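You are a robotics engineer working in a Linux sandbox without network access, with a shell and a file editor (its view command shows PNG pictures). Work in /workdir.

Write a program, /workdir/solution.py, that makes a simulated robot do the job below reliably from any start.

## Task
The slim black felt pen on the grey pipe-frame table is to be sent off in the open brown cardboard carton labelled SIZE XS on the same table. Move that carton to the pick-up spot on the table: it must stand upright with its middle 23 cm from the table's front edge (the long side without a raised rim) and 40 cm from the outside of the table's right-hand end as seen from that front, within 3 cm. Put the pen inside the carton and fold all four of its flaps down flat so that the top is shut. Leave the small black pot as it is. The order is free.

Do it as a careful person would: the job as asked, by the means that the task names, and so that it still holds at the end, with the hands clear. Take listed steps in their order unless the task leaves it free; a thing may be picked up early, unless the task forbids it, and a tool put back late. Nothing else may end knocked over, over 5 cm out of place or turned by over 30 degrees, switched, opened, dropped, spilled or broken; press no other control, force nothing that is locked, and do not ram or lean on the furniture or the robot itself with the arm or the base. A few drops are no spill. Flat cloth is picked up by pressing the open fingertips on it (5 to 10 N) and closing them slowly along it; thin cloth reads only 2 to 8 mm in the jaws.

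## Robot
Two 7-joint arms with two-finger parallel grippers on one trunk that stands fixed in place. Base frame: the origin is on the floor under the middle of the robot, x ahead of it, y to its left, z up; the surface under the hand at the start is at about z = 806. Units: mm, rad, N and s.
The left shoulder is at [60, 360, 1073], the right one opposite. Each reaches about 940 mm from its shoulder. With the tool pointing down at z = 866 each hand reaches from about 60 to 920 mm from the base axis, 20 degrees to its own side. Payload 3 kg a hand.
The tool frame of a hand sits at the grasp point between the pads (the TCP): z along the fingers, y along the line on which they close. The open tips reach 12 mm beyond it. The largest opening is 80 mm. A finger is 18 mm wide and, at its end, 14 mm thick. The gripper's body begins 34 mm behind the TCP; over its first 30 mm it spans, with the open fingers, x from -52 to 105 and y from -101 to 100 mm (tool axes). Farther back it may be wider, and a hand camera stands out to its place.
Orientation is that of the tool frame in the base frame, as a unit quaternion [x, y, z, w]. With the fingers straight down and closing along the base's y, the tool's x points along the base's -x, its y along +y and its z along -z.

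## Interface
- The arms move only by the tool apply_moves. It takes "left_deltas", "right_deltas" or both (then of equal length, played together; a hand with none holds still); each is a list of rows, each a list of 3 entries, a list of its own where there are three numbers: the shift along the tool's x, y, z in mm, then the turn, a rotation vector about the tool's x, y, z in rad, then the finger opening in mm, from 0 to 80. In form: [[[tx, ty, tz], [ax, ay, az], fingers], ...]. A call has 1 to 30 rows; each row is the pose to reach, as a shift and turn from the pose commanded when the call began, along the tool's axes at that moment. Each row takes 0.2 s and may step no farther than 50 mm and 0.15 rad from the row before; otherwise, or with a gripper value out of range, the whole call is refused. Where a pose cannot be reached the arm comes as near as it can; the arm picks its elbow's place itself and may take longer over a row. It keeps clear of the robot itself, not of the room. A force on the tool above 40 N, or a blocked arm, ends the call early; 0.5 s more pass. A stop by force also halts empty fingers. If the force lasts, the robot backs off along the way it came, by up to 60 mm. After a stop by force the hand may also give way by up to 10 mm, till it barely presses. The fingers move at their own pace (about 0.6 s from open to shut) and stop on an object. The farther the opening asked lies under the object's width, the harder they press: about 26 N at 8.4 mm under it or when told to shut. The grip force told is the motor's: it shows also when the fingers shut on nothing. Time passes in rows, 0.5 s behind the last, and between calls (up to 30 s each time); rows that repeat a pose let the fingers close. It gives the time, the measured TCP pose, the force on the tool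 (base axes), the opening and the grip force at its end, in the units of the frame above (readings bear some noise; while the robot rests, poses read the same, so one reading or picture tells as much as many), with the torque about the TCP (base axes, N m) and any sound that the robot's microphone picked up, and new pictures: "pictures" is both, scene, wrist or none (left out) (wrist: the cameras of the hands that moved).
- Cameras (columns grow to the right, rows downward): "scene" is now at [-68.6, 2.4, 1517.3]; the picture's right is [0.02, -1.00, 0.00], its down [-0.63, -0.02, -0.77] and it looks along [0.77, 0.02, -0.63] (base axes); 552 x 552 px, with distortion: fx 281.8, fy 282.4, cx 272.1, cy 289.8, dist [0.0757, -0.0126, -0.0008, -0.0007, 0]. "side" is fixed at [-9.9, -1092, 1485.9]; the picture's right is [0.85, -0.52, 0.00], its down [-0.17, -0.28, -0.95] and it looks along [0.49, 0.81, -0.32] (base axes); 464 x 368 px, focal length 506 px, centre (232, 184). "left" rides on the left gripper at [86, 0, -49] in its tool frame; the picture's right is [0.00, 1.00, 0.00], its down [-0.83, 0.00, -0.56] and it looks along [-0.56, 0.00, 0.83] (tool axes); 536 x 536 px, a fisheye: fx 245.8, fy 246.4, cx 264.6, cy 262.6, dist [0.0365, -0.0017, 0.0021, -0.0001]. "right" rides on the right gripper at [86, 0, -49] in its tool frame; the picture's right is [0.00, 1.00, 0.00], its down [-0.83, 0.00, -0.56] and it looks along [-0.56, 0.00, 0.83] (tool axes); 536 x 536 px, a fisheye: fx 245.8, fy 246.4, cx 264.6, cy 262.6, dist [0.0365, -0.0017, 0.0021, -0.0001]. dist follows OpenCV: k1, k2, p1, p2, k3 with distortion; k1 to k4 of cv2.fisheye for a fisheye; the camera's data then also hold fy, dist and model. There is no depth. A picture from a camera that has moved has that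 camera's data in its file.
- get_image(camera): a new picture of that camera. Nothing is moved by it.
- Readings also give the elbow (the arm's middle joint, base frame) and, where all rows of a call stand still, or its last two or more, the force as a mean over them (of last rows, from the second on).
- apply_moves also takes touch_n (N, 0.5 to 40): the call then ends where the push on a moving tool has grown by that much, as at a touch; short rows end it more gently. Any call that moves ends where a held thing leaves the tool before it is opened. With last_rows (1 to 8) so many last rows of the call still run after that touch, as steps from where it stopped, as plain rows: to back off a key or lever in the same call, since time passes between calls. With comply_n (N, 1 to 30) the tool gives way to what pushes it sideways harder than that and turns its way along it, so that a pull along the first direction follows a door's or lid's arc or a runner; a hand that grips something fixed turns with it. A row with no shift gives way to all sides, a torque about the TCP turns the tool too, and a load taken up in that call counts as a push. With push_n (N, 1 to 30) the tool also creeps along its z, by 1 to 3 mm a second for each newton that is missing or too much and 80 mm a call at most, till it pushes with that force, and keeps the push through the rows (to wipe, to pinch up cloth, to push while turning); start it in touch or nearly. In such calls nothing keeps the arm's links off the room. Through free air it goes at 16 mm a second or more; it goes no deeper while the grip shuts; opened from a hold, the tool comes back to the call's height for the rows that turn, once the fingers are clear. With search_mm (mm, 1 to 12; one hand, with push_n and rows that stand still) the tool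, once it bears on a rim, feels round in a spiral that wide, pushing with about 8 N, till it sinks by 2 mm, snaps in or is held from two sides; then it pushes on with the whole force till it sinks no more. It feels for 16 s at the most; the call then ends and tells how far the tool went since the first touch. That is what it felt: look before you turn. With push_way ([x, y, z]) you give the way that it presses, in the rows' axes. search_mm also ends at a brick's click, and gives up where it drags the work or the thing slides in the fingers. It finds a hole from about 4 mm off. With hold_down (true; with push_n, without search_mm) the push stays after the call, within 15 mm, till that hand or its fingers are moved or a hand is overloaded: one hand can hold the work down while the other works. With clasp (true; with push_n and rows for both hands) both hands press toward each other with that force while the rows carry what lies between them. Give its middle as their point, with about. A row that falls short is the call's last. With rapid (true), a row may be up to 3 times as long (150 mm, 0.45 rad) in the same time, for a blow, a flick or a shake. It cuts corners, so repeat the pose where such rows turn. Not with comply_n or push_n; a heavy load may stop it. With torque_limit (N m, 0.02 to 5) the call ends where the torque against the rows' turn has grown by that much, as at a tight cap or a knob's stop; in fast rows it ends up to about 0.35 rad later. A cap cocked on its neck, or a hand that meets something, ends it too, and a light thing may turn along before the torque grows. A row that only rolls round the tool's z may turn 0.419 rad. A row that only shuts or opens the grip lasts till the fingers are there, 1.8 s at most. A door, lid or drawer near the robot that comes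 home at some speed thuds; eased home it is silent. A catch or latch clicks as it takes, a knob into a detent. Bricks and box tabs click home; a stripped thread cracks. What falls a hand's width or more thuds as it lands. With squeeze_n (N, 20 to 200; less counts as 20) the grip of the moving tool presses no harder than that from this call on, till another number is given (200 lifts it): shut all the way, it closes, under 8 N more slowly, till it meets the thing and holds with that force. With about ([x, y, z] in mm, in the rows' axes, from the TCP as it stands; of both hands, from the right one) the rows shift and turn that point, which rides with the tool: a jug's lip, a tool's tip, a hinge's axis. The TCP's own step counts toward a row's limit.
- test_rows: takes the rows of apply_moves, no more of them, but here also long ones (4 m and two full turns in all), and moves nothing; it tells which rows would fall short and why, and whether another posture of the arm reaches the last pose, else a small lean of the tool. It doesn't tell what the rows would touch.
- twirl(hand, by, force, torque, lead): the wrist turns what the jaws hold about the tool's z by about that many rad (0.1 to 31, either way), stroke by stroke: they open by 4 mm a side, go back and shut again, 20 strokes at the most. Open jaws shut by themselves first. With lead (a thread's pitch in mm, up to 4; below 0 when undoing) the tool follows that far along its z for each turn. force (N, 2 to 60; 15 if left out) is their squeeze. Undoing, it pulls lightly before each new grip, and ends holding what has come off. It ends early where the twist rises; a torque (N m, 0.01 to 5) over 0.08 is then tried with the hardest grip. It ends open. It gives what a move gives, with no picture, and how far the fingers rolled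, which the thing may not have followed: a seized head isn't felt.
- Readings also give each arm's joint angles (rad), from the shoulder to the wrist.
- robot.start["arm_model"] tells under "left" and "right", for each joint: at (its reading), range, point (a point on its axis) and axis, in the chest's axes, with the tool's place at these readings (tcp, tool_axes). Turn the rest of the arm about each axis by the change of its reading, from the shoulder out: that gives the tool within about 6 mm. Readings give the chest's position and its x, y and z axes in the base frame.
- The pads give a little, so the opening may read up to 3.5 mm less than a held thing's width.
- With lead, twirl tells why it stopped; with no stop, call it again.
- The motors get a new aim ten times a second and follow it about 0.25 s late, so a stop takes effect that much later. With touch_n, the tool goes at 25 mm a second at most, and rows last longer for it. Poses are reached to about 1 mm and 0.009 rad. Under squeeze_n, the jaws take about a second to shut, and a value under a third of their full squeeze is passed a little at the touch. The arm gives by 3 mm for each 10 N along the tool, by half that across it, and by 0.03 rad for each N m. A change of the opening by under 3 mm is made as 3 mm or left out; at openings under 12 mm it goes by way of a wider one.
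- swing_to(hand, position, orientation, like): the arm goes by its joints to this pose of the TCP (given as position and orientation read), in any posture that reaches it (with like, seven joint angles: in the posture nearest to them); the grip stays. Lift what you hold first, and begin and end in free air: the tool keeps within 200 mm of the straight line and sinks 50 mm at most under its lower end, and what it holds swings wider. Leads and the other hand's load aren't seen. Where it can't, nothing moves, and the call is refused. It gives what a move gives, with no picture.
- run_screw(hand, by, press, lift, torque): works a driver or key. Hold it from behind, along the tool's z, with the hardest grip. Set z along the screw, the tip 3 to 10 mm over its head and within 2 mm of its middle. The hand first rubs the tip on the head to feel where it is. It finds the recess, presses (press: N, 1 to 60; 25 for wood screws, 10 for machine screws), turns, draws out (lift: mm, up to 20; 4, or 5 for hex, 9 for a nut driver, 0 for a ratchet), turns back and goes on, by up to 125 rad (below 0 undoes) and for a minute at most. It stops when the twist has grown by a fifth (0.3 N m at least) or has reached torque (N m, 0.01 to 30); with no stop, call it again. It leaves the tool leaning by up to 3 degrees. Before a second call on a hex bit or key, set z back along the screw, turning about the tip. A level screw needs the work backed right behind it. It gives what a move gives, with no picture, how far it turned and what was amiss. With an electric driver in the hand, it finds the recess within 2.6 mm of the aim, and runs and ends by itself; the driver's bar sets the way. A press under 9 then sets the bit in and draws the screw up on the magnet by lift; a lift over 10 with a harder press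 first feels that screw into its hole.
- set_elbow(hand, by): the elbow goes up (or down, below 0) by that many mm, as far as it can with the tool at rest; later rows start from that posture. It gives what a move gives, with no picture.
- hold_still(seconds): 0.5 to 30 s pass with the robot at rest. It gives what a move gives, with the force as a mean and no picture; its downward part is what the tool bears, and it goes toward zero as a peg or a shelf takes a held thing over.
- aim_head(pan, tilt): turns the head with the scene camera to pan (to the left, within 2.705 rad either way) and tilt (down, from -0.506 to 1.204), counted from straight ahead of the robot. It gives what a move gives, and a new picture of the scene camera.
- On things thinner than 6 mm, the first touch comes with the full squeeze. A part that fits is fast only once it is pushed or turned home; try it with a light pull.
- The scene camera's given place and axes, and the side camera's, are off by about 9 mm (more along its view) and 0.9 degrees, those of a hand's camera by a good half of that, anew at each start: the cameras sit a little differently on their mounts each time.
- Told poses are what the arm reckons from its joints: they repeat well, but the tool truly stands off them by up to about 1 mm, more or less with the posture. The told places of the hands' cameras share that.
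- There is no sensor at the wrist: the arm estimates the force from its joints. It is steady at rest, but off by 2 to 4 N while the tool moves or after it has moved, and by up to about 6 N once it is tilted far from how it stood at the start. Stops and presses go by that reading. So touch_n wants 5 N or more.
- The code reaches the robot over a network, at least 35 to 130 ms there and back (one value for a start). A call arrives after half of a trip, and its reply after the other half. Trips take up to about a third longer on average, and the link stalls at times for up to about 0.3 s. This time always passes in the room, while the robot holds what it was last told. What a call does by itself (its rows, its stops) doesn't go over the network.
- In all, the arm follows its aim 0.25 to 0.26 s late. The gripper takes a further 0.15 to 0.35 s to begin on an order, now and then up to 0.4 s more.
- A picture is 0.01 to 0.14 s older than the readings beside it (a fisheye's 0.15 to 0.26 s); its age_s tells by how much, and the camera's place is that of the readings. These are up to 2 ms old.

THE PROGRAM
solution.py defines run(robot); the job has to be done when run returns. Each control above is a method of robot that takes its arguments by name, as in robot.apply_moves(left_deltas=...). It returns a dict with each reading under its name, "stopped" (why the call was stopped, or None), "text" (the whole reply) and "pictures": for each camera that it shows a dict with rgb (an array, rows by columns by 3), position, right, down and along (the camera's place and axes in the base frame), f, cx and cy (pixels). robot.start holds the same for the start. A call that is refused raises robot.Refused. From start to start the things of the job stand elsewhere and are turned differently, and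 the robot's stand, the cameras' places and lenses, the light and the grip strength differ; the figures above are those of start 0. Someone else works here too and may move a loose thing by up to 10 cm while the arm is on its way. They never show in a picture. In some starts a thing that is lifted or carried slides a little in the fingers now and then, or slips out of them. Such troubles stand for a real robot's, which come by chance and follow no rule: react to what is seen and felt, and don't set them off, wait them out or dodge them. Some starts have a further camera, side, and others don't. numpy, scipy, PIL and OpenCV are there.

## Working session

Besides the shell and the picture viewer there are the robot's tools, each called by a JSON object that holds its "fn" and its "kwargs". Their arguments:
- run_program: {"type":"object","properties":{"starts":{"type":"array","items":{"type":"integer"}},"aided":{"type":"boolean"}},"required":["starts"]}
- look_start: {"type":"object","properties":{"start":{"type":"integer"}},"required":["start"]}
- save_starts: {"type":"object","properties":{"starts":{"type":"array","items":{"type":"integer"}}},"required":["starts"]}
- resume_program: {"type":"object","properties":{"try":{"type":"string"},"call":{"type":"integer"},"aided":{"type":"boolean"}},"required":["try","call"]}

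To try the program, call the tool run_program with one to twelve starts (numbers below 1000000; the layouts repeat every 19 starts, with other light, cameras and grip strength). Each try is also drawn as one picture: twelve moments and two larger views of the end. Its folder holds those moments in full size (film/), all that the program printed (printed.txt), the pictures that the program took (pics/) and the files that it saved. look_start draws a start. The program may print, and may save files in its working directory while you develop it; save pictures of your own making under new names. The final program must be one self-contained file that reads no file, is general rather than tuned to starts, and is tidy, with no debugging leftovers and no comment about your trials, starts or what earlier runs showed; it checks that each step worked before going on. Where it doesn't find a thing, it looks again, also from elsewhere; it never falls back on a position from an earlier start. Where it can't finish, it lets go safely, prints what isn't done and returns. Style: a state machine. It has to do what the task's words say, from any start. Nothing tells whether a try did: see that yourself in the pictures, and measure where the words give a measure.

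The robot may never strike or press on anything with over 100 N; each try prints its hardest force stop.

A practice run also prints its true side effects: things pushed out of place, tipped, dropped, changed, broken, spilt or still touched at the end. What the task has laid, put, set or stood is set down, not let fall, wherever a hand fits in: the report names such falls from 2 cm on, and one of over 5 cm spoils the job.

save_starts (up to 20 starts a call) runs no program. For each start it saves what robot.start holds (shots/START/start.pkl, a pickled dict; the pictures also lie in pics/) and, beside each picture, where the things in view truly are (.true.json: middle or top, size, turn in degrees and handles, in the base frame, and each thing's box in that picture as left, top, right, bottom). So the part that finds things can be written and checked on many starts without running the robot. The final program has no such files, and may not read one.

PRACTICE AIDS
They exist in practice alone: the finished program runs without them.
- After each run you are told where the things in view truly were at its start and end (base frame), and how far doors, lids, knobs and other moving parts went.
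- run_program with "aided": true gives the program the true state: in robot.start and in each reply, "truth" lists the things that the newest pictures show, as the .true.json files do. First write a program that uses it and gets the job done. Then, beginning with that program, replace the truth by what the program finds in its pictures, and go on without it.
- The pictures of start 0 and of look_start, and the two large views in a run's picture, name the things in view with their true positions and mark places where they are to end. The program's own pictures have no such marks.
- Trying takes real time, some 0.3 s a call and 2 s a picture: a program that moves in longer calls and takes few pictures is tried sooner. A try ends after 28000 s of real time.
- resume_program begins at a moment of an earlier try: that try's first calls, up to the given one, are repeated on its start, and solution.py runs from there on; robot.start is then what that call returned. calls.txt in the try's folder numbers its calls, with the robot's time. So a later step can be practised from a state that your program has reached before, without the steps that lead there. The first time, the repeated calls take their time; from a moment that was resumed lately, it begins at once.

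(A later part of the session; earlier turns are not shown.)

{"fn": "run_program", "kwargs": {"starts": [43,46,47,48,49,51,52,53,54,55,56,57]}}

```text
start 43: the program ran to its end; ended at 205 s after 100 calls; force stops 0; side effects: none; picture: runs/013_start43/film.png
truly, at the start (base frame, mm): packing carton middle [554.0, -236.0, 913.0], turned -90.0 degrees; pipe table top [580.0, -220.0, 806.0], turned -90.0 degrees; slim felt pen middle [426.0, 532.0, 813.0], turned 40.0 degrees; left flap middle [554.0, -22.0, 1003.0], turned to 198.1 degrees (shut 0.0, open 112.0); right flap middle [554.0, -450.0, 1003.0], turned to 198.1 degrees (shut 0.0, open 112.0); front flap middle [407.0, -236.0, 1076.0], turned to 114.0 degrees (shut 0.0, open 112.0); back flap middle [701.0, -236.0, 1076.0], turned to 114.0 degrees (shut 0.0, open 112.0)
truly, at the end (base frame, mm): packing carton middle [580.0, -102.0, 913.0], turned -90.0 degrees; slim felt pen middle [594.0, -65.0, 819.0], turned 180.0 degrees; left flap middle [580.0, -2.0, 1019.0], turned to -0.0 degrees (shut 0.0, open 112.0); right flap middle [580.0, -201.0, 1019.0], turned to -0.0 degrees (shut 0.0, open 112.0); front flap middle [519.0, -102.0, 1023.0], turned to -0.0 degrees (shut 0.0, open 112.0); back flap middle [641.0, -102.0, 1023.0], turned to -0.0 degrees (shut 0.0, open 112.0)
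truly, parts that move: left flap turns from 0 (shut) to 112 (open) degrees: 198.1 at the start, -0 to 198.3 on the way, -0 at the end; right flap turns from 0 (shut) to 112 (open) degrees: 198.1 at the start, -0 to 198.4 on the way, -0 at the end; front flap turns from 0 (shut) to 112 (open) degrees: 114 at the start, -0 to 114.4 on the way, -0 at the end; back flap turns from 0 (shut) to 112 (open) degrees: 114 at the start, -0 to 114.3 on the way, -0 at the end
Looking again, as the pen slipped out of the fingers.
Done: the shut carton with the pen stands 3 mm from the pick-up spot.

start 46: the program ran to its end; ended at 173 s after 85 calls; force stops 0; side effects: none; picture: runs/013_start46/film.png
truly, at the start (base frame, mm): packing carton middle [495.0, -110.0, 913.0], turned -90.0 degrees; pipe table top [580.0, -170.0, 806.0], turned -90.0 degrees; slim felt pen middle [461.0, 398.0, 813.0], turned -56.0 degrees; left flap middle [495.0, 104.0, 1003.0], turned to 198.1 degrees (shut 0.0, open 112.0); right flap middle [495.0, -324.0, 1003.0], turned to 198.1 degrees (shut 0.0, open 112.0); front flap middle [348.0, -110.0, 1076.0], turned to 114.0 degrees (shut 0.0, open 112.0); back flap middle [642.0, -110.0, 1076.0], turned to 114.0 degrees (shut 0.0, open 112.0)
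truly, at the end (base frame, mm): packing carton middle [577.0, -54.0, 913.0], turned -90.0 degrees; slim felt pen middle [586.0, -15.0, 819.0], turned 0.0 degrees; left flap middle [577.0, 46.0, 1019.0], turned to -0.0 degrees (shut 0.0, open 112.0); right flap middle [577.0, -153.0, 1019.0], turned to -0.0 degrees (shut 0.0, open 112.0); front flap middle [516.0, -54.0, 1023.0], turned to -0.0 degrees (shut 0.0, open 112.0); back flap middle [638.0, -54.0, 1023.0], turned to -0.0 degrees (shut 0.0, open 112.0)
truly, parts that move: left flap turns from 0 (shut) to 112 (open) degrees: 198.1 at the start, -0 to 198.2 on the way, -0 at the end; right flap turns from 0 (shut) to 112 (open) degrees: 198.1 at the start, -0 to 198.4 on the way, -0 at the end; front flap turns from 0 (shut) to 112 (open) degrees: 114 at the start, -0 to 114.4 on the way, -0 at the end; back flap turns from 0 (shut) to 112 (open) degrees: 114 at the start, -0 to 114.3 on the way, -0 at the end
Done: the shut carton with the pen stands 6 mm from the pick-up spot.

start 47: the program ran to its end; ended at 172 s after 85 calls; force stops 0; side effects: none; picture: runs/013_start47/film.png
truly, at the start (base frame, mm): packing carton middle [534.0, 83.0, 913.0], turned -90.0 degrees; slim felt pen middle [638.0, 483.0, 813.0], turned 132.0 degrees; left flap middle [534.0, 297.0, 1003.0], turned to 198.1 degrees (shut 0.0, open 112.0); right flap middle [534.0, -131.0, 1003.0], turned to 198.1 degrees (shut 0.0, open 112.0); front flap middle [387.0, 83.0, 1076.0], turned to 114.0 degrees (shut 0.0, open 112.0); back flap middle [681.0, 83.0, 1076.0], turned to 114.0 degrees (shut 0.0, open 112.0)
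truly, at the end (base frame, mm): packing carton middle [631.0, 0.0, 913.0], turned -90.0 degrees; slim felt pen middle [648.0, 38.0, 819.0], turned -180.0 degrees; left flap middle [630.0, 100.0, 1019.0], turned to -0.0 degrees (shut 0.0, open 112.0); right flap middle [631.0, -99.0, 1019.0], turned to -0.0 degrees (shut 0.0, open 112.0); front flap middle [570.0, 0.0, 1023.0], turned to -0.0 degrees (shut 0.0, open 112.0); back flap middle [692.0, 0.0, 1023.0], turned to -0.0 degrees (shut 0.0, open 112.0)
truly, parts that move: left flap turns from 0 (shut) to 112 (open) degrees: 198.1 at the start, -0 to 198.3 on the way, -0 at the end; right flap turns from 0 (shut) to 112 (open) degrees: 198.1 at the start, -0 to 198.4 on the way, -0 at the end; front flap turns from 0 (shut) to 112 (open) degrees: 114 at the start, -0 to 116.4 on the way, -0 at the end; back flap turns from 0 (shut) to 112 (open) degrees: 114 at the start, -0 to 114.3 on the way, -0 at the end
Done: the shut carton with the pen stands 1 mm from the pick-up spot.

start 48: the program ran to its end; ended at 193 s after 96 calls; force stops 0; side effects: none; picture: runs/013_start48/film.png
truly, at the start (base frame, mm): packing carton middle [576.0, -100.0, 913.0], turned -90.0 degrees; pipe table top [630.0, -170.0, 806.0], turned -90.0 degrees; slim felt pen middle [577.0, 474.0, 813.0], turned -125.0 degrees; left flap middle [576.0, 114.0, 1003.0], turned to 198.1 degrees (shut 0.0, open 112.0); right flap middle [576.0, -314.0, 1003.0], turned to 198.1 degrees (shut 0.0, open 112.0); front flap middle [429.0, -100.0, 1076.0], turned to 114.0 degrees (shut 0.0, open 112.0); back flap middle [723.0, -100.0, 1076.0], turned to 114.0 degrees (shut 0.0, open 112.0)
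truly, at the end (base frame, mm): packing carton middle [628.0, -56.0, 913.0], turned -91.0 degrees; slim felt pen middle [639.0, -21.0, 819.0], turned 179.0 degrees; left flap middle [630.0, 43.0, 1019.0], turned to -0.0 degrees (shut 0.0, open 112.0); right flap middle [627.0, -156.0, 1019.0], turned to -0.0 degrees (shut 0.0, open 112.0); front flap middle [567.0, -55.0, 1023.0], turned to -0.0 degrees (shut 0.0, open 112.0); back flap middle [689.0, -57.0, 1023.0], turned to -0.0 degrees (shut 0.0, open 112.0)
truly, parts that move: left flap turns from 0 (shut) to 112 (open) degrees: 198.1 at the start, -0 to 198.3 on the way, -0 at the end; right flap turns from 0 (shut) to 112 (open) degrees: 198.1 at the start, -0 to 198.4 on the way, -0 at the end; front flap turns from 0 (shut) to 112 (open) degrees: 114 at the start, -0 to 119.1 on the way, -0 at the end; back flap turns from 0 (shut) to 112 (open) degrees: 114 at the start, -0 to 114.3 on the way, -0 at the end
Looking again, as the pen is not where it was.
Done: the shut carton with the pen stands 7 mm from the pick-up spot.

start 49: the program ran to its end; ended at 168 s after 85 calls; force stops 0; side effects: none; picture: runs/013_start49/film.png
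truly, at the start (base frame, mm): packing carton middle [652.0, -225.0, 913.0], turned -90.0 degrees; slim felt pen middle [417.0, 441.0, 813.0], turned -153.0 degrees; left flap middle [652.0, -11.0, 1003.0], turned to 198.1 degrees (shut 0.0, open 112.0); right flap middle [652.0, -439.0, 1003.0], turned to 198.1 degrees (shut 0.0, open 112.0); front flap middle [505.0, -225.0, 1076.0], turned to 114.0 degrees (shut 0.0, open 112.0); back flap middle [799.0, -225.0, 1076.0], turned to 114.0 degrees (shut 0.0, open 112.0)
truly, at the end (base frame, mm): packing carton middle [582.0, -37.0, 913.0], turned -90.0 degrees; slim felt pen middle [588.0, 3.0, 819.0], turned -179.0 degrees; left flap middle [582.0, 62.0, 1019.0], turned to -0.0 degrees (shut 0.0, open 112.0); right flap middle [583.0, -137.0, 1019.0], turned to -0.0 degrees (shut 0.0, open 112.0); front flap middle [521.0, -37.0, 1023.0], turned to -0.0 degrees (shut 0.0, open 112.0); back flap middle [643.0, -37.0, 1023.0], turned to -0.0 degrees (shut 0.0, open 112.0)
truly, parts that move: left flap turns from 0 (shut) to 112 (open) degrees: 198.1 at the start, -0 to 198.2 on the way, -0 at the end; right flap turns from 0 (shut) to 112 (open) degrees: 198.1 at the start, -0 to 198.4 on the way, -0 at the end; front flap turns from 0 (shut) to 112 (open) degrees: 114 at the start, -0 to 114.4 on the way, -0 at the end; back flap turns from 0 (shut) to 112 (open) degrees: 114 at the start, -0 to 114.3 on the way, -0 at the end
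Done: the shut carton with the pen stands 11 mm from the pick-up spot.

start 51: the program ran to its end; ended at 170 s after 86 calls; force stops 0; side effects: none; picture: runs/013_start51/film.png
truly, at the start (base frame, mm): packing carton middle [499.0, -203.0, 913.0], turned -90.0 degrees; pipe table top [580.0, -170.0, 806.0], turned -90.0 degrees; slim felt pen middle [526.0, 526.0, 813.0], turned -68.0 degrees; left flap middle [499.0, 11.0, 1003.0], turned to 198.1 degrees (shut 0.0, open 112.0); right flap middle [499.0, -417.0, 1003.0], turned to 198.1 degrees (shut 0.0, open 112.0); front flap middle [351.0, -203.0, 1075.0], turned to 115.7 degrees (shut 0.0, open 112.0); back flap middle [645.0, -203.0, 1076.0], turned to 113.9 degrees (shut 0.0, open 112.0)
truly, at the end (base frame, mm): packing carton middle [575.0, -50.0, 913.0], turned -90.0 degrees; slim felt pen middle [582.0, -12.0, 819.0], turned -1.0 degrees; left flap middle [576.0, 50.0, 1019.0], turned to -0.0 degrees (shut 0.0, open 112.0); right flap middle [575.0, -149.0, 1019.0], turned to -0.0 degrees (shut 0.0, open 112.0); front flap middle [514.0, -49.0, 1023.0], turned to -0.0 degrees (shut 0.0, open 112.0); back flap middle [636.0, -50.0, 1023.0], turned to -0.0 degrees (shut 0.0, open 112.0)
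truly, parts that move: left flap turns from 0 (shut) to 112 (open) degrees: 198.1 at the start, -0 to 198.2 on the way, -0 at the end; right flap turns from 0 (shut) to 112 (open) degrees: 198.1 at the start, -0 to 198.3 on the way, -0 at the end; front flap turns from 0 (shut) to 112 (open) degrees: 115.7 at the start, -0 to 116 on the way, -0 at the end; back flap turns from 0 (shut) to 112 (open) degrees: 113.9 at the start, -0 to 114.2 on the way, -0 at the end
Done: the shut carton with the pen stands 5 mm from the pick-up spot.

start 52: the program ran to its end; ended at 201 s after 107 calls; force stops 0; side effects: none; picture: runs/013_start52/film.png
truly, at the start (base frame, mm): packing carton middle [542.0, -172.0, 913.0], turned -90.0 degrees; pipe table top [580.0, -170.0, 806.0], turned -90.0 degrees; slim felt pen middle [475.0, 562.0, 813.0], turned 0.0 degrees; left flap middle [542.0, 42.0, 1003.0], turned to 198.1 degrees (shut 0.0, open 112.0); right flap middle [542.0, -386.0, 1003.0], turned to 198.1 degrees (shut 0.0, open 112.0); front flap middle [395.0, -172.0, 1076.0], turned to 114.0 degrees (shut 0.0, open 112.0); back flap middle [689.0, -172.0, 1076.0], turned to 114.0 degrees (shut 0.0, open 112.0)
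truly, at the end (base frame, mm): packing carton middle [594.0, -49.0, 913.0], turned -89.0 degrees; slim felt pen middle [602.0, -8.0, 819.0], turned 1.0 degrees; left flap middle [592.0, 51.0, 1019.0], turned to -0.0 degrees (shut 0.0, open 112.0); right flap middle [595.0, -148.0, 1019.0], turned to -0.0 degrees (shut 0.0, open 112.0); front flap middle [533.0, -49.0, 1023.0], turned to -0.0 degrees (shut 0.0, open 112.0); back flap middle [655.0, -48.0, 1023.0], turned to -0.0 degrees (shut 0.0, open 112.0)
truly, parts that move: left flap turns from 0 (shut) to 112 (open) degrees: 198.1 at the start, -0 to 198.2 on the way, -0 at the end; right flap turns from 0 (shut) to 112 (open) degrees: 198.1 at the start, -0 to 198.4 on the way, -0 at the end; front flap turns from 0 (shut) to 112 (open) degrees: 114 at the start, -0 to 114.3 on the way, -0 at the end; back flap turns from 0 (shut) to 112 (open) degrees: 114 at the start, -0 to 114.3 on the way, -0 at the end
Looking again, as the pen is not where it was.
Looking again, as the pen slipped out of the fingers.
Done: the shut carton with the pen stands 8 mm from the pick-up spot.

start 53: the program ran to its end; ended at 202 s after 103 calls; force stops 0; side effects: none; picture: runs/013_start53/film.png
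truly, at the start (base frame, mm): packing carton middle [725.0, -166.0, 913.0], turned -90.0 degrees; pipe table top [630.0, -170.0, 806.0], turned -90.0 degrees; slim felt pen middle [507.0, 324.0, 813.0], turned -177.0 degrees; left flap middle [725.0, 48.0, 1003.0], turned to 198.1 degrees (shut 0.0, open 112.0); right flap middle [725.0, -380.0, 1003.0], turned to 198.1 degrees (shut 0.0, open 112.0); front flap middle [578.0, -166.0, 1076.0], turned to 114.0 degrees (shut 0.0, open 112.0); back flap middle [872.0, -166.0, 1076.0], turned to 114.0 degrees (shut 0.0, open 112.0)
truly, at the end (base frame, mm): packing carton middle [630.0, -49.0, 913.0], turned -90.0 degrees; slim felt pen middle [644.0, -10.0, 819.0], turned 180.0 degrees; left flap middle [631.0, 50.0, 1019.0], turned to -0.0 degrees (shut 0.0, open 112.0); right flap middle [630.0, -149.0, 1019.0], turned to -0.0 degrees (shut 0.0, open 112.0); front flap middle [569.0, -49.0, 1023.0], turned to -0.0 degrees (shut 0.0, open 112.0); back flap middle [691.0, -50.0, 1023.0], turned to -0.0 degrees (shut 0.0, open 112.0)
truly, parts that move: left flap turns from 0 (shut) to 112 (open) degrees: 198.1 at the start, -0 to 198.3 on the way, -0 at the end; right flap turns from 0 (shut) to 112 (open) degrees: 198.1 at the start, -0 to 198.5 on the way, -0 at the end; front flap turns from 0 (shut) to 112 (open) degrees: 114 at the start, -0 to 118.1 on the way, -0 at the end; back flap turns from 0 (shut) to 112 (open) degrees: 114 at the start, -0 to 114.4 on the way, -0 at the end
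Looking from elsewhere.
Done: the shut carton with the pen stands 0 mm from the pick-up spot.

start 54: the program ran to its end; ended at 175 s after 85 calls; force stops 0; side effects: none; picture: runs/013_start54/film.png
truly, at the start (base frame, mm): packing carton middle [523.0, -104.0, 913.0], turned -90.0 degrees; pipe table top [630.0, -220.0, 806.0], turned -90.0 degrees; slim felt pen middle [473.0, 374.0, 813.0], turned 22.0 degrees; left flap middle [523.0, 110.0, 1003.0], turned to 198.1 degrees (shut 0.0, open 112.0); right flap middle [523.0, -318.0, 1003.0], turned to 198.1 degrees (shut 0.0, open 112.0); front flap middle [378.0, -104.0, 1077.0], turned to 112.2 degrees (shut 0.0, open 112.0); back flap middle [670.0, -104.0, 1076.0], turned to 114.0 degrees (shut 0.0, open 112.0)
truly, at the end (base frame, mm): packing carton middle [627.0, -98.0, 913.0], turned -90.0 degrees; slim felt pen middle [638.0, -60.0, 819.0], turned -1.0 degrees; left flap middle [628.0, 1.0, 1019.0], turned to -0.0 degrees (shut 0.0, open 112.0); right flap middle [627.0, -198.0, 1019.0], turned to -0.0 degrees (shut 0.0, open 112.0); front flap middle [566.0, -98.0, 1023.0], turned to -0.0 degrees (shut 0.0, open 112.0); back flap middle [688.0, -99.0, 1023.0], turned to -0.0 degrees (shut 0.0, open 112.0)
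truly, parts that move: left flap turns from 0 (shut) to 112 (open) degrees: 198.1 at the start, -0 to 198.3 on the way, -0 at the end; right flap turns from 0 (shut) to 112 (open) degrees: 198.1 at the start, -0 to 198.5 on the way, -0 at the end; front flap turns from 0 (shut) to 112 (open) degrees: 112.2 at the start, -0 to 123.7 on the way, -0 at the end; back flap turns from 0 (shut) to 112 (open) degrees: 114 at the start, -0 to 114.4 on the way, -0 at the end
Done: the shut carton with the pen stands 3 mm from the pick-up spot.

start 55: the program ran to its end; ended at 169 s after 85 calls; force stops 0; side effects: none; picture: runs/013_start55/film.png
truly, at the start (base frame, mm): packing carton middle [627.0, -232.0, 913.0], turned -90.0 degrees; pipe table top [580.0, -220.0, 806.0], turned -90.0 degrees; slim felt pen middle [620.0, 367.0, 813.0], turned -43.0 degrees; left flap middle [627.0, -18.0, 1003.0], turned to 198.1 degrees (shut 0.0, open 112.0); right flap middle [627.0, -446.0, 1003.0], turned to 198.1 degrees (shut 0.0, open 112.0); front flap middle [480.0, -232.0, 1076.0], turned to 114.0 degrees (shut 0.0, open 112.0); back flap middle [774.0, -232.0, 1076.0], turned to 114.0 degrees (shut 0.0, open 112.0)
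truly, at the end (base frame, mm): packing carton middle [577.0, -104.0, 913.0], turned -90.0 degrees; slim felt pen middle [589.0, -67.0, 819.0], turned 0.0 degrees; left flap middle [577.0, -4.0, 1019.0], turned to -0.0 degrees (shut 0.0, open 112.0); right flap middle [577.0, -203.0, 1019.0], turned to -0.0 degrees (shut 0.0, open 112.0); front flap middle [516.0, -104.0, 1023.0], turned to -0.0 degrees (shut 0.0, open 112.0); back flap middle [638.0, -104.0, 1023.0], turned to -0.0 degrees (shut 0.0, open 112.0)
truly, parts that move: left flap turns from 0 (shut) to 112 (open) degrees: 198.1 at the start, -0 to 198.2 on the way, -0 at the end; right flap turns from 0 (shut) to 112 (open) degrees: 198.1 at the start, -0 to 198.4 on the way, -0 at the end; front flap turns from 0 (shut) to 112 (open) degrees: 114 at the start, -0 to 114.4 on the way, -0 at the end; back flap turns from 0 (shut) to 112 (open) degrees: 114 at the start, -0 to 114.3 on the way, -0 at the end
Done: the shut carton with the pen stands 6 mm from the pick-up spot.

start 56: the program ran to its end; ended at 179 s after 87 calls; force stops 0; side effects: none; picture: runs/013_start56/film.png
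truly, at the start (base frame, mm): packing carton middle [643.0, -135.0, 913.0], turned -90.0 degrees; pipe table top [630.0, -170.0, 806.0], turned -90.0 degrees; slim felt pen middle [508.0, 531.0, 813.0], turned 57.0 degrees; left flap middle [643.0, 79.0, 1003.0], turned to 198.1 degrees (shut 0.0, open 112.0); right flap middle [643.0, -349.0, 1003.0], turned to 198.1 degrees (shut 0.0, open 112.0); front flap middle [496.0, -135.0, 1076.0], turned to 114.0 degrees (shut 0.0, open 112.0); back flap middle [790.0, -135.0, 1076.0], turned to 114.0 degrees (shut 0.0, open 112.0)
truly, at the end (base frame, mm): packing carton middle [628.0, -52.0, 913.0], turned -90.0 degrees; slim felt pen middle [634.0, -15.0, 819.0], turned 180.0 degrees; left flap middle [628.0, 48.0, 1019.0], turned to -0.0 degrees (shut 0.0, open 112.0); right flap middle [628.0, -151.0, 1019.0], turned to -0.0 degrees (shut 0.0, open 112.0); front flap middle [567.0, -52.0, 1023.0], turned to -0.0 degrees (shut 0.0, open 112.0); back flap middle [689.0, -52.0, 1023.0], turned to -0.0 degrees (shut 0.0, open 112.0)
truly, parts that move: left flap turns from 0 (shut) to 112 (open) degrees: 198.1 at the start, -0 to 198.3 on the way, -0 at the end; right flap turns from 0 (shut) to 112 (open) degrees: 198.1 at the start, -0 to 198.5 on the way, -0 at the end; front flap turns from 0 (shut) to 112 (open) degrees: 114 at the start, -0 to 122.3 on the way, -0 at the end; back flap turns from 0 (shut) to 112 (open) degrees: 114 at the start, -0 to 114.3 on the way, -0 at the end
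Done: the shut carton with the pen stands 3 mm from the pick-up spot.

start 57: the program ran to its end; ended at 169 s after 85 calls; force stops 0; side effects: none; picture: runs/013_start57/film.png
truly, at the start (base frame, mm): packing carton middle [632.0, -164.0, 913.0], turned -90.0 degrees; pipe table top [630.0, -120.0, 806.0], turned -90.0 degrees; slim felt pen middle [593.0, 532.0, 813.0], turned -178.0 degrees; left flap middle [632.0, 50.0, 1003.0], turned to 198.1 degrees (shut 0.0, open 112.0); right flap middle [632.0, -378.0, 1003.0], turned to 198.1 degrees (shut 0.0, open 112.0); front flap middle [485.0, -164.0, 1076.0], turned to 114.0 degrees (shut 0.0, open 112.0); back flap middle [779.0, -164.0, 1076.0], turned to 114.0 degrees (shut 0.0, open 112.0)
truly, at the end (base frame, mm): packing carton middle [632.0, -2.0, 913.0], turned -90.0 degrees; slim felt pen middle [646.0, 36.0, 819.0], turned -179.0 degrees; left flap middle [632.0, 97.0, 1019.0], turned to -0.0 degrees (shut 0.0, open 112.0); right flap middle [632.0, -102.0, 1019.0], turned to -0.0 degrees (shut 0.0, open 112.0); front flap middle [571.0, -2.0, 1023.0], turned to -0.0 degrees (shut 0.0, open 112.0); back flap middle [693.0, -2.0, 1023.0], turned to -0.0 degrees (shut 0.0, open 112.0)
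truly, parts that move: left flap turns from 0 (shut) to 112 (open) degrees: 198.1 at the start, -0 to 198.3 on the way, -0 at the end; right flap turns from 0 (shut) to 112 (open) degrees: 198.1 at the start, -0 to 198.4 on the way, -0 at the end; front flap turns from 0 (shut) to 112 (open) degrees: 114 at the start, -0 to 116.1 on the way, -0 at the end; back flap turns from 0 (shut) to 112 (open) degrees: 114 at the start, -0 to 114.3 on the way, -0 at the end
Done: the shut carton with the pen stands 2 mm from the pick-up spot.
```

```bash
cd /workdir && cat build.sh && cat src/a_head.py src/b_see.py
```

```text
#!/bin/bash
# concatenates the parts; with an argument, appends that development hook
cat src/a_head.py <(printf '\n\n') src/b_see.py src/c_pen.py src/d_hands.py src/e_job.py $1 | cat -s | python3 -c "
import sys,re
s=sys.stdin.read()
s=re.sub(r'\n\n(?=(def |class |@dataclass|# -----------------------------------------------------------))','\n\n\n',s)
s=re.sub(r'(# -{20,} [^\n]*)\n\n\n(?=def |class |@)',r'\1\n\n',s)
s=re.sub(r'(\n    [^\n]*\n)\n(?=[A-Z_]+ = )',r'\1\n\n',s)
sys.stdout.write(s)" > solution.py
python3 -c "import ast;ast.parse(open('solution.py').read())" && wc -l solution.py
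"""Pack the felt pen into the carton, stand the carton on the pick-up spot and shut it.

Units are mm and degrees, and places are in the robot's base frame unless said otherwise.
The table and the carton are found by fitting models of their edges to the pictures of the
head camera and both hand cameras; the pen is found as a dark bar on the table top.
"""
import collections
import itertools
from dataclasses import dataclass, field, replace

import cv2
import numpy as np
from scipy.spatial.transform import Rotation

UP = np.array([0.0, 0.0, 1.0])
CAMERAS = ("scene", "left", "right")
SIDE = {"left": 1, "right": -1}

# The table. Its frame lies at the outside of its front right corner: x to the back, y to the left.
TABLE_Z = 806.0
TABLE_LENGTH = 1148.0
RIM_FRONT, RIM_BACK, RIM_RIGHT, RIM_LEFT = 17.0, 469.0, 19.0, 1130.0
RIM_THICKNESS, RIM_HEIGHT = 10.0, 87.0
PIPE_EDGE, PIPE_HEIGHT = 3.0, -26.0
PICK_UP_SPOT = np.array([230.0, 400.0, 0.0])

# The carton. Its frame lies in the middle of its foot: x across it, y along it.
HALF_DEPTH, HALF_LENGTH, CARTON_HEIGHT = 121.0, 159.0, 216.0
WALL, CARTON_FLOOR = 4.0, 6.0

PEN_LENGTH, PEN_RADIUS = 130.0, 6.5
POT_RADIUS, POT_HEIGHT = 32.0, 46.0


def turn(axis, degrees):
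    return Rotation.from_euler(axis, degrees, degrees=True).as_matrix()


def unit(vectors):
    return vectors / (np.linalg.norm(vectors, axis=-1, keepdims=True) + 1e-9)


def grid(*axes):
    return np.array(list(itertools.product(*axes)), float)


def to_base(pose, points):
    """Points of a frame standing on the table at pose (x, y, yaw), or at many poses."""
    pose, points = np.asarray(pose, float), np.asarray(points, float)
    if pose.ndim > 1:
        pose = pose[:, None, :]
    cos, sin = np.cos(np.radians(pose[..., 2])), np.sin(np.radians(pose[..., 2]))
    x = pose[..., 0] + cos * points[..., 0] - sin * points[..., 1]
    y = pose[..., 1] + sin * points[..., 0] + cos * points[..., 1]
    return np.stack([x, y, np.broadcast_to(points[..., 2] + TABLE_Z, x.shape)], -1)


def to_frame(pose, points):
    return (np.asarray(points, float) - [pose[0], pose[1], TABLE_Z]) @ turn("z", pose[2])


# ---------------------------------------------------------------- shapes of the things

@dataclass(frozen=True)
class Flap:
    """A flap in the carton's frame. Its angle is 0 when shut and 90 when upright."""
    name: str
    outward: tuple
    hinge_distance: float
    hinge_height: float
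    length: float
    half_width: float

    @property
    def hinge(self):
        return self.hinge_distance * np.array(self.outward) + self.hinge_height * UP

    @property
    def axis(self):
        return np.cross(UP, self.outward)

    def direction(self, angle):
        """From the hinge to the free edge. At angle + 90 this is the outer face's normal."""
        angle = np.radians(angle)
        return np.sin(angle) * UP - np.cos(angle) * np.array(self.outward)

    def panel(self, angle):
        side = self.half_width * self.axis
        return self.hinge - side, 2 * side, self.length * self.direction(angle)


FLAPS = (Flap("left", (0, 1, 0), 158.0, 215.0, 118.0, 115.0),
         Flap("right", (0, -1, 0), 158.0, 215.0, 118.0, 115.0),
         Flap("back", (1, 0, 0), 122.0, 217.0, 119.5, 159.5),
         Flap("front", (-1, 0, 0), 122.0, 217.0, 119.5, 159.5))


@dataclass
class Carton:
    pose: np.ndarray
    angles: np.ndarray = field(default_factory=lambda: np.full(4, np.nan))

    def panels(self):
        """Walls and known flaps, each as a corner and two sides, in the carton's frame."""
        corners = np.array([[1, 1, 0], [1, -1, 0], [-1, -1, 0], [-1, 1, 0]]) * [HALF_DEPTH, HALF_LENGTH, 0]
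        walls = [(a, b - a, CARTON_HEIGHT * UP) for a, b in zip(corners, np.roll(corners, 1, 0))]
        return walls + [flap.panel(a) for flap, a in zip(FLAPS, self.angles) if np.isfinite(a)]

    def outline(self, spacing):
        parts = [flap_outline(flap, a, spacing) for flap, a in zip(FLAPS, self.angles) if np.isfinite(a)]
        return [np.concatenate(part) for part in zip(box_outline(spacing), *parts)]

    def covers(self, points):
        return (np.abs(to_frame(self.pose, points)[..., :2]) < [HALF_DEPTH, HALF_LENGTH]).all(-1)

    def hides(self, eye, points):
        """Which of the points cannot be seen from the eye for the carton."""
        eye = to_frame(self.pose, eye)
        rays = to_frame(self.pose, points) - eye
        hidden = np.zeros(rays.shape[:-1], bool)
        for corner, u, v in self.panels():
            normal = np.cross(u, v)
            share = (corner - eye) @ normal / (rays @ normal + 1e-9)
            hit = eye + share[..., None] * rays - corner
            inside = (np.abs(hit @ u / (u @ u) - 0.5) < 0.5) & (np.abs(hit @ v / (v @ v) - 0.5) < 0.5)
            hidden |= inside & (share > 0) & (share < 0.985)
        return hidden

    def distance(self, points):
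        points = to_frame(self.pose, points)
        gaps = []
        for corner, u, v in self.panels():
            rest = points - corner
            for side in (u, v):
                rest = rest - np.clip(rest @ side / (side @ side), 0, 1)[..., None] * side
            gaps.append(np.linalg.norm(rest, axis=-1))
        return np.min(gaps, 0)


def along_edges(edges, spacing):
    """Sample points on straight edges, with the edges' directions."""
    points, directions = [], []
    for start, end in np.asarray(edges, float):
        count = max(2, round(np.linalg.norm(end - start) / spacing + 0.01))
        points.append(start + np.outer((np.arange(count) + 0.5) / count, end - start))
        directions.append(np.tile(unit(end - start), (count, 1)))
    return np.concatenate(points), np.concatenate(directions)


def table_outline(spacing):
    """The rim's outer top edges and the front pipe, running clockwise as seen from above."""
    rim = [(RIM_FRONT, RIM_LEFT, RIM_HEIGHT), (RIM_BACK, RIM_LEFT, RIM_HEIGHT),
           (RIM_BACK, RIM_RIGHT, RIM_HEIGHT), (RIM_FRONT, RIM_RIGHT, RIM_HEIGHT)]
    pipe = ((PIPE_EDGE, 90, PIPE_HEIGHT), (PIPE_EDGE, TABLE_LENGTH - 90, PIPE_HEIGHT))
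    return along_edges(list(zip(rim, rim[1:])) + [pipe], spacing)


def box_outline(spacing):
    edges = []
    for corner, u, v in Carton(np.zeros(3)).panels():
        edges += [(corner, corner + u), (corner, corner + v), (corner + v, corner + u + v)]
    return along_edges(edges, spacing)


def flap_outline(flap, angle, spacing):
    corner, u, v = flap.panel(angle)
    return along_edges([(corner, corner + v), (corner + v, corner + u + v), (corner + u + v, corner + u)], spacing)


# ---------------------------------------------------------------- pictures

class View:
    """A picture with its camera. `mount` corrects the camera's told place (mm) and turn (degrees)."""

    def __init__(self, camera, picture, mount):
        self.camera, self.picture, self.mount = camera, picture, mount
        rgb = cv2.GaussianBlur(np.asarray(picture["rgb"], np.float32), (0, 0), 0.7)
        red, green, blue = np.log(rgb + 12.0).transpose(2, 0, 1)
        self.light, self.red = np.log(rgb.mean(2) + 12.0), np.ascontiguousarray(red)
        self.colours = np.dstack([self.light, 2.0 * (red - green), green - blue])
        self.usable = np.ones(self.light.shape, np.float32)
        if picture.get("model") == "fisheye":
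            rows, columns = np.indices(self.light.shape)
            x, y = (columns - picture["cx"]) / picture["f"], (rows - picture["cy"]) / picture["f"]
            fingers = (y > 0.28) & (np.abs(x) > 0.33) & (np.abs(x) < 0.45 + 0.8 * y)
            self.usable[(np.hypot(x, y) > 1.1) | (y > 0.62) | fingers] = 0
        redness = cv2.GaussianBlur(red - green, (0, 0), 1.2)
        grey = np.percentile(redness[self.usable > 0], 20)
        self.card = np.clip((redness - grey - 0.07) / 0.08, 0, 1).astype(np.float32)

    def frame(self):
        axes = np.array([self.picture[k] for k in ("right", "down", "along")], float).T
        eye = np.asarray(self.picture["position"], float) + axes @ self.mount[:3]
        return eye, axes @ Rotation.from_rotvec(self.mount[3:], degrees=True).as_matrix()

    @property
    def eye(self):
        return self.frame()[0]

    def project(self, points):
        eye, axes = self.frame()
        x, y, z = np.moveaxis((points - eye) @ axes, -1, 0)
        picture = self.picture
        k = list(picture.get("dist", [0.0] * 5))
        if picture.get("model") == "fisheye":
            radius = np.hypot(x, y) + 1e-9
            angle = np.arctan2(radius, z)
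            scale = angle * np.polyval(k[3::-1] + [1.0], angle * angle) / radius
            u, v = x * scale, y * scale
        else:
            x, y = x / np.maximum(z, 1.0), y / np.maximum(z, 1.0)
            square = np.minimum(x * x + y * y, 4.0)
            scale = np.polyval([k[4], k[1], k[0], 1.0], square)
            u = x * scale + 2 * k[2] * x * y + k[3] * (square + 2 * x * x)
            v = y * scale + 2 * k[3] * x * y + k[2] * (square + 2 * y * y)
        return np.stack([picture["f"] * u + picture["cx"], picture.get("fy", picture["f"]) * v + picture["cy"]], -1)

    def project_edges(self, pose, points, directions):
        """The pixels of edge points and the normals there; the normals point to the edge's right."""
        pixels = self.project(to_base(pose, points))
        ahead = unit(self.project(to_base(pose, points + directions)) - pixels)
        return pixels, np.stack([-ahead[..., 1], ahead[..., 0]], -1)

    @staticmethod
    def read(image, pixels):
        """Image values at pixels of any shape; zero outside the picture."""
        flat = pixels.reshape(-1, 2).astype(np.float32)
        block = np.resize(flat, (len(flat) // 1024 + 1, 1024, 2))
        values = cv2.remap(image, block, None, cv2.INTER_LINEAR).reshape(-1, *image.shape[2:])
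        return values[:len(flat)].reshape(*pixels.shape[:-1], *image.shape[2:])

    def sees(self, pixels):
        return self.read(self.usable, pixels) > 0.99

    def contrast(self, pixels, normals, reach, of_card):
        """How well, from 0 to 1, the picture shows an edge of the carton or of the bright table."""
        inner, outer = pixels + reach * normals, pixels - reach * normals
        seen = self.sees(inner) & self.sees(outer)
        if of_card:
            step = np.linalg.norm(self.read(self.colours, inner) - self.read(self.colours, outer), axis=-1)
            fits = np.maximum(self.read(self.card, inner), self.read(self.card, outer))
        else:
            step = self.read(self.light, inner) - self.read(self.light, outer)
            fits = 1 - np.maximum(self.read(self.card, inner + 2 * normals), self.read(self.card, outer - 2 * normals))
        return np.clip((step - 0.04) / 0.3, 0, 1) * fits * seen

    def trace(self, pixels, normals, window, of_card):
        """Look along the normals for the edges; gives their pixels and how clear they are."""
        offsets = np.arange(-window, window + 0.01, 0.5)
        ahead = np.stack([normals[:, 1], -normals[:, 0]], -1)
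        line = pixels[:, None] + offsets[:, None] * normals[:, None]
        strip = line[None] + np.array([-2.0, 0.0, 2.0])[:, None, None, None] * ahead[:, None]
        step = (self.read(self.colours, strip + normals[:, None]) - self.read(self.colours, strip - normals[:, None])).mean(0)
        step = np.linalg.norm(step, axis=-1) if of_card else step[..., 0]
        before, middle, after = step[:, :-2], step[:, 1:-1], step[:, 2:]
        merit = np.sqrt(np.clip(middle, 0, None)) * np.exp(-0.5 * (offsets[1:-1] / window) ** 2)
        merit *= (middle >= before) & (middle > after)
        best = np.arange(len(pixels)), merit.argmax(1)
        bend = np.minimum(before[best] - 2 * middle[best] + after[best], -1e-6)
        offset = offsets[1:-1][best[1]] + np.clip(0.25 * (before[best] - after[best]) / bend, -0.25, 0.25)
        found = pixels + offset[:, None] * normals
        return found, self.contrast(found, normals, 1.5, of_card) * (merit[best] > 0)


# ---------------------------------------------------------------- the table and the carton

def search_table(views):
    points, directions = table_outline(50)
    poses = grid(np.arange(220, 560, 10), np.arange(-750, -200, 10), np.arange(-12, 13, 2))
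    score = np.zeros(len(poses))
    for view in views:
        for part in np.array_split(np.arange(len(poses)), 8):
            score[part] += view.contrast(*view.project_edges(poses[part], points, directions), 3.0, False).sum(1)
    return poses[score.argmax()]


def card_share(views, points):
    """The share of carton colour among the sightings of the points (last axis but one)."""
    card = seen = 0
    for view in views:
        pixels = view.project(points)
        sees = view.sees(pixels)
        card, seen = card + (view.read(view.card, pixels) * sees).sum(-1), seen + sees.sum(-1)
    return card / np.maximum(seen, points.shape[-2])


def search_carton(views, table):
    """The best pose among those on the table where the box is filled with carton colour."""
    inside = grid([-105, 0, 105], [-145, 0, 145], [15, 200])
    points, directions = box_outline(40)
    places = to_base(table, grid(np.arange(70, 360, 12), np.arange(140, TABLE_LENGTH - 130, 12), [0]))
    poses = np.concatenate([places * [1, 1, 0] + yaw * UP for yaw in np.arange(-88, 89, 8.0)])
    filled = card_share(views, to_base(poses, inside))
    keep = np.argsort(-filled)[:4000]

    def score(poses):
        edges = sum(view.contrast(*view.project_edges(poses, points, directions), 3.0, True).mean(1) for view in views)
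        return edges / len(views) + 0.5 * card_share(views, to_base(poses, inside))

    poses = poses[keep][np.argsort(-score(poses[keep]))[:8]]
    poses = (poses[:, None] + grid([-6, 0, 6], [-6, 0, 6], [-4, -2, 0, 2, 4])).reshape(-1, 3)
    return poses[score(poses).argmax()]


def search_flap(views, carton, index, felt_shut):
    """The angle that fits a flap best. It takes clear evidence to overrule what is expected of it."""
    flap = FLAPS[index]
    others = replace(carton, angles=np.where(np.arange(4) == index, np.nan, carton.angles))
    angles = np.arange(0.0, 240.0, 2.0)
    points, directions = map(np.array, zip(*(flap_outline(flap, angle, 20) for angle in angles)))
    face = np.array([corner + grid([0.1, 0.5, 0.9], [0.5, 0.85]) @ [u, v] for corner, u, v in map(flap.panel, angles)])
    places = to_base(carton.pose, points)
    own = others.distance(places) > 15
    clear = seen = 0
    for view in views:
        pixels, normals = view.project_edges(carton.pose, points, directions)
        shows = own & view.sees(pixels) & ~others.hides(view.eye, places)
        clear = clear + (view.contrast(pixels, normals, 3.0, True) * shows).sum(1)
        seen = seen + shows.sum(1)
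    score = clear / (seen + 10) * card_share(views, to_base(carton.pose, face)) ** 2
    if felt_shut:
        score *= (angles > 20) & (angles < 150 + 60 * (index < 2)) & (score > 0.5)
    else:
        score *= np.interp(angles, [40, 80], [0.5, 1.0])
    return angles[score.argmax()]


def has_moved(view, carton):
    """Whether the carton's outline fits the picture clearly better at another place nearby."""
    points, directions = carton.outline(25)
    shows = ~carton.hides(view.eye, to_base(carton.pose, points))
    shifts = grid(np.arange(-108, 109, 4), np.arange(-108, 109, 4), [0])
    score = view.contrast(*view.project_edges(carton.pose + shifts, points[shows], directions[shows]), 1.5, True).sum(1)
    near = np.linalg.norm(shifts, axis=1) < 13
    has_moved.ratio = score[~near].max() / score[near].max(), shifts[score.argmax()]
    return score[~near].max() > 1.05 * score[near].max()


class Sight:
    """Keeps what is known of the cameras' mounts and the table, and finds the carton anew at each look.

    The unknowns of a fit are the three mounts (0:18), the table's pose (18:21), the carton's
    pose (21:24) and its flap angles (24:28). The first 21 are carried from look to look.
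    """
    KEPT = 21
    SPREAD = np.array([6, 6, 12, 0.6, 0.6, 0.6] + [3.5, 3.5, 8, 0.35, 0.35, 0.35] * 2 + [100, 100, 10], float)
    DRIFT = np.array([0.7, 0.7, 0.7, 0.05, 0.05, 0.05] * 3 + [1.0, 1.0, 0.1])
    PIXEL_ERROR = 2.0

    def __init__(self):
        self.known = np.zeros(self.KEPT)
        self.doubt = np.diag(self.SPREAD ** 2)
        self.table = None

    def view(self, camera, picture):
        start = 6 * CAMERAS.index(camera)
        return View(camera, picture, self.known[start:start + 6])

    def find(self, views, shut):
        """The carton, or None if it or the table does not show. `shut` names flaps felt to be shut."""
        known = self.known.copy()
        if self.table is None:
            known[18:] = search_table(views)
        carton = Carton(search_carton(views, known[18:]))
        carton.angles[[flap.name in shut for flap in FLAPS]] = 0.0
        state = np.concatenate([known, carton.pose, carton.angles])
        for windows in ((7, 5), (5, 4), (4, 3, 2.5)):
            state, information, shares = self.refine(views, state, known, windows)
            carton = Carton(state[21:24], state[24:])
            if windows[-1] > 3:
                for index, flap in enumerate(FLAPS):
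                    carton.angles[index] = search_flap(views, carton, index, flap.name in shut)
        self.shares = shares
        if shares[1] < 0.4 or (self.table is None and shares[0] < 0.4):
            return None
        self.known, self.table = state[:self.KEPT], state[18:21]
        self.doubt = np.linalg.inv(information)[:self.KEPT, :self.KEPT] + np.diag(self.DRIFT ** 2)
        return carton

    @staticmethod
    def edges(view, state):
        """The pixels, normals and places of the table's and the carton's edge points."""
        start = 6 * CAMERAS.index(view.camera)
        view.mount = state[start:start + 6]
        carton = Carton(state[21:24], state[24:])
        models = ((state[18:21], table_outline(25)), (carton.pose, carton.outline(20)))
        return [(*view.project_edges(pose, *outline), to_base(pose, outline[0])) for pose, outline in models]

    def refine(self, views, state, known, windows):
        """Robust Gauss-Newton steps that draw the model's edges onto those of the pictures."""
        state = state.copy()
        prior = np.diag(np.full(len(state), 1 / 30.0 ** 2))
        prior[:self.KEPT, :self.KEPT] = np.linalg.inv(self.doubt)
        prior[24:, 24:] += np.diag(100.0 * (state[24:] == 0))
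        for window in windows:
            carton = Carton(state[21:24], state[24:])
            slopes, misses, weights, kinds = [], [], [], []
            for view in views:
                moved = [self.edges(view, state + 0.01 * step) for step in np.eye(len(state))]
                for kind, (pixels, normals, places) in enumerate(self.edges(view, state)):
                    shows = view.sees(pixels) & ~carton.hides(view.eye, places)
                    found, clearness = view.trace(pixels, normals, window, kind == 1)
                    slope = np.array([((other[kind][0] - pixels) * normals).sum(1) / 0.01 for other in moved]).T
                    slopes.append(slope[shows])
                    misses.append(((found - pixels) * normals).sum(1)[shows])
                    weights.append(clearness[shows])
                    kinds.append(np.full(shows.sum(), kind))
            slopes, misses, weights, kinds = map(np.concatenate, (slopes, misses, weights, kinds))
            pull = prior[:, :self.KEPT] @ (known - state[:self.KEPT])
            step = np.zeros(len(state))
            for scale in np.geomspace(window / 2, 0.7, 6):
                rest = misses - slopes @ step
                weighted = slopes.T * weights / (1 + (rest / scale) ** 2) / self.PIXEL_ERROR ** 2
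                information = weighted @ slopes + prior
                step = np.linalg.solve(information, weighted @ misses + pull)
            state += step
        agree = (np.abs(rest) < 1.2) & (weights > 0.2)
        for view in views:
            self.edges(view, state)
        return state, information, [agree[kinds == kind].sum() / max(60, (kinds == kind).sum()) for kind in (0, 1)]
```

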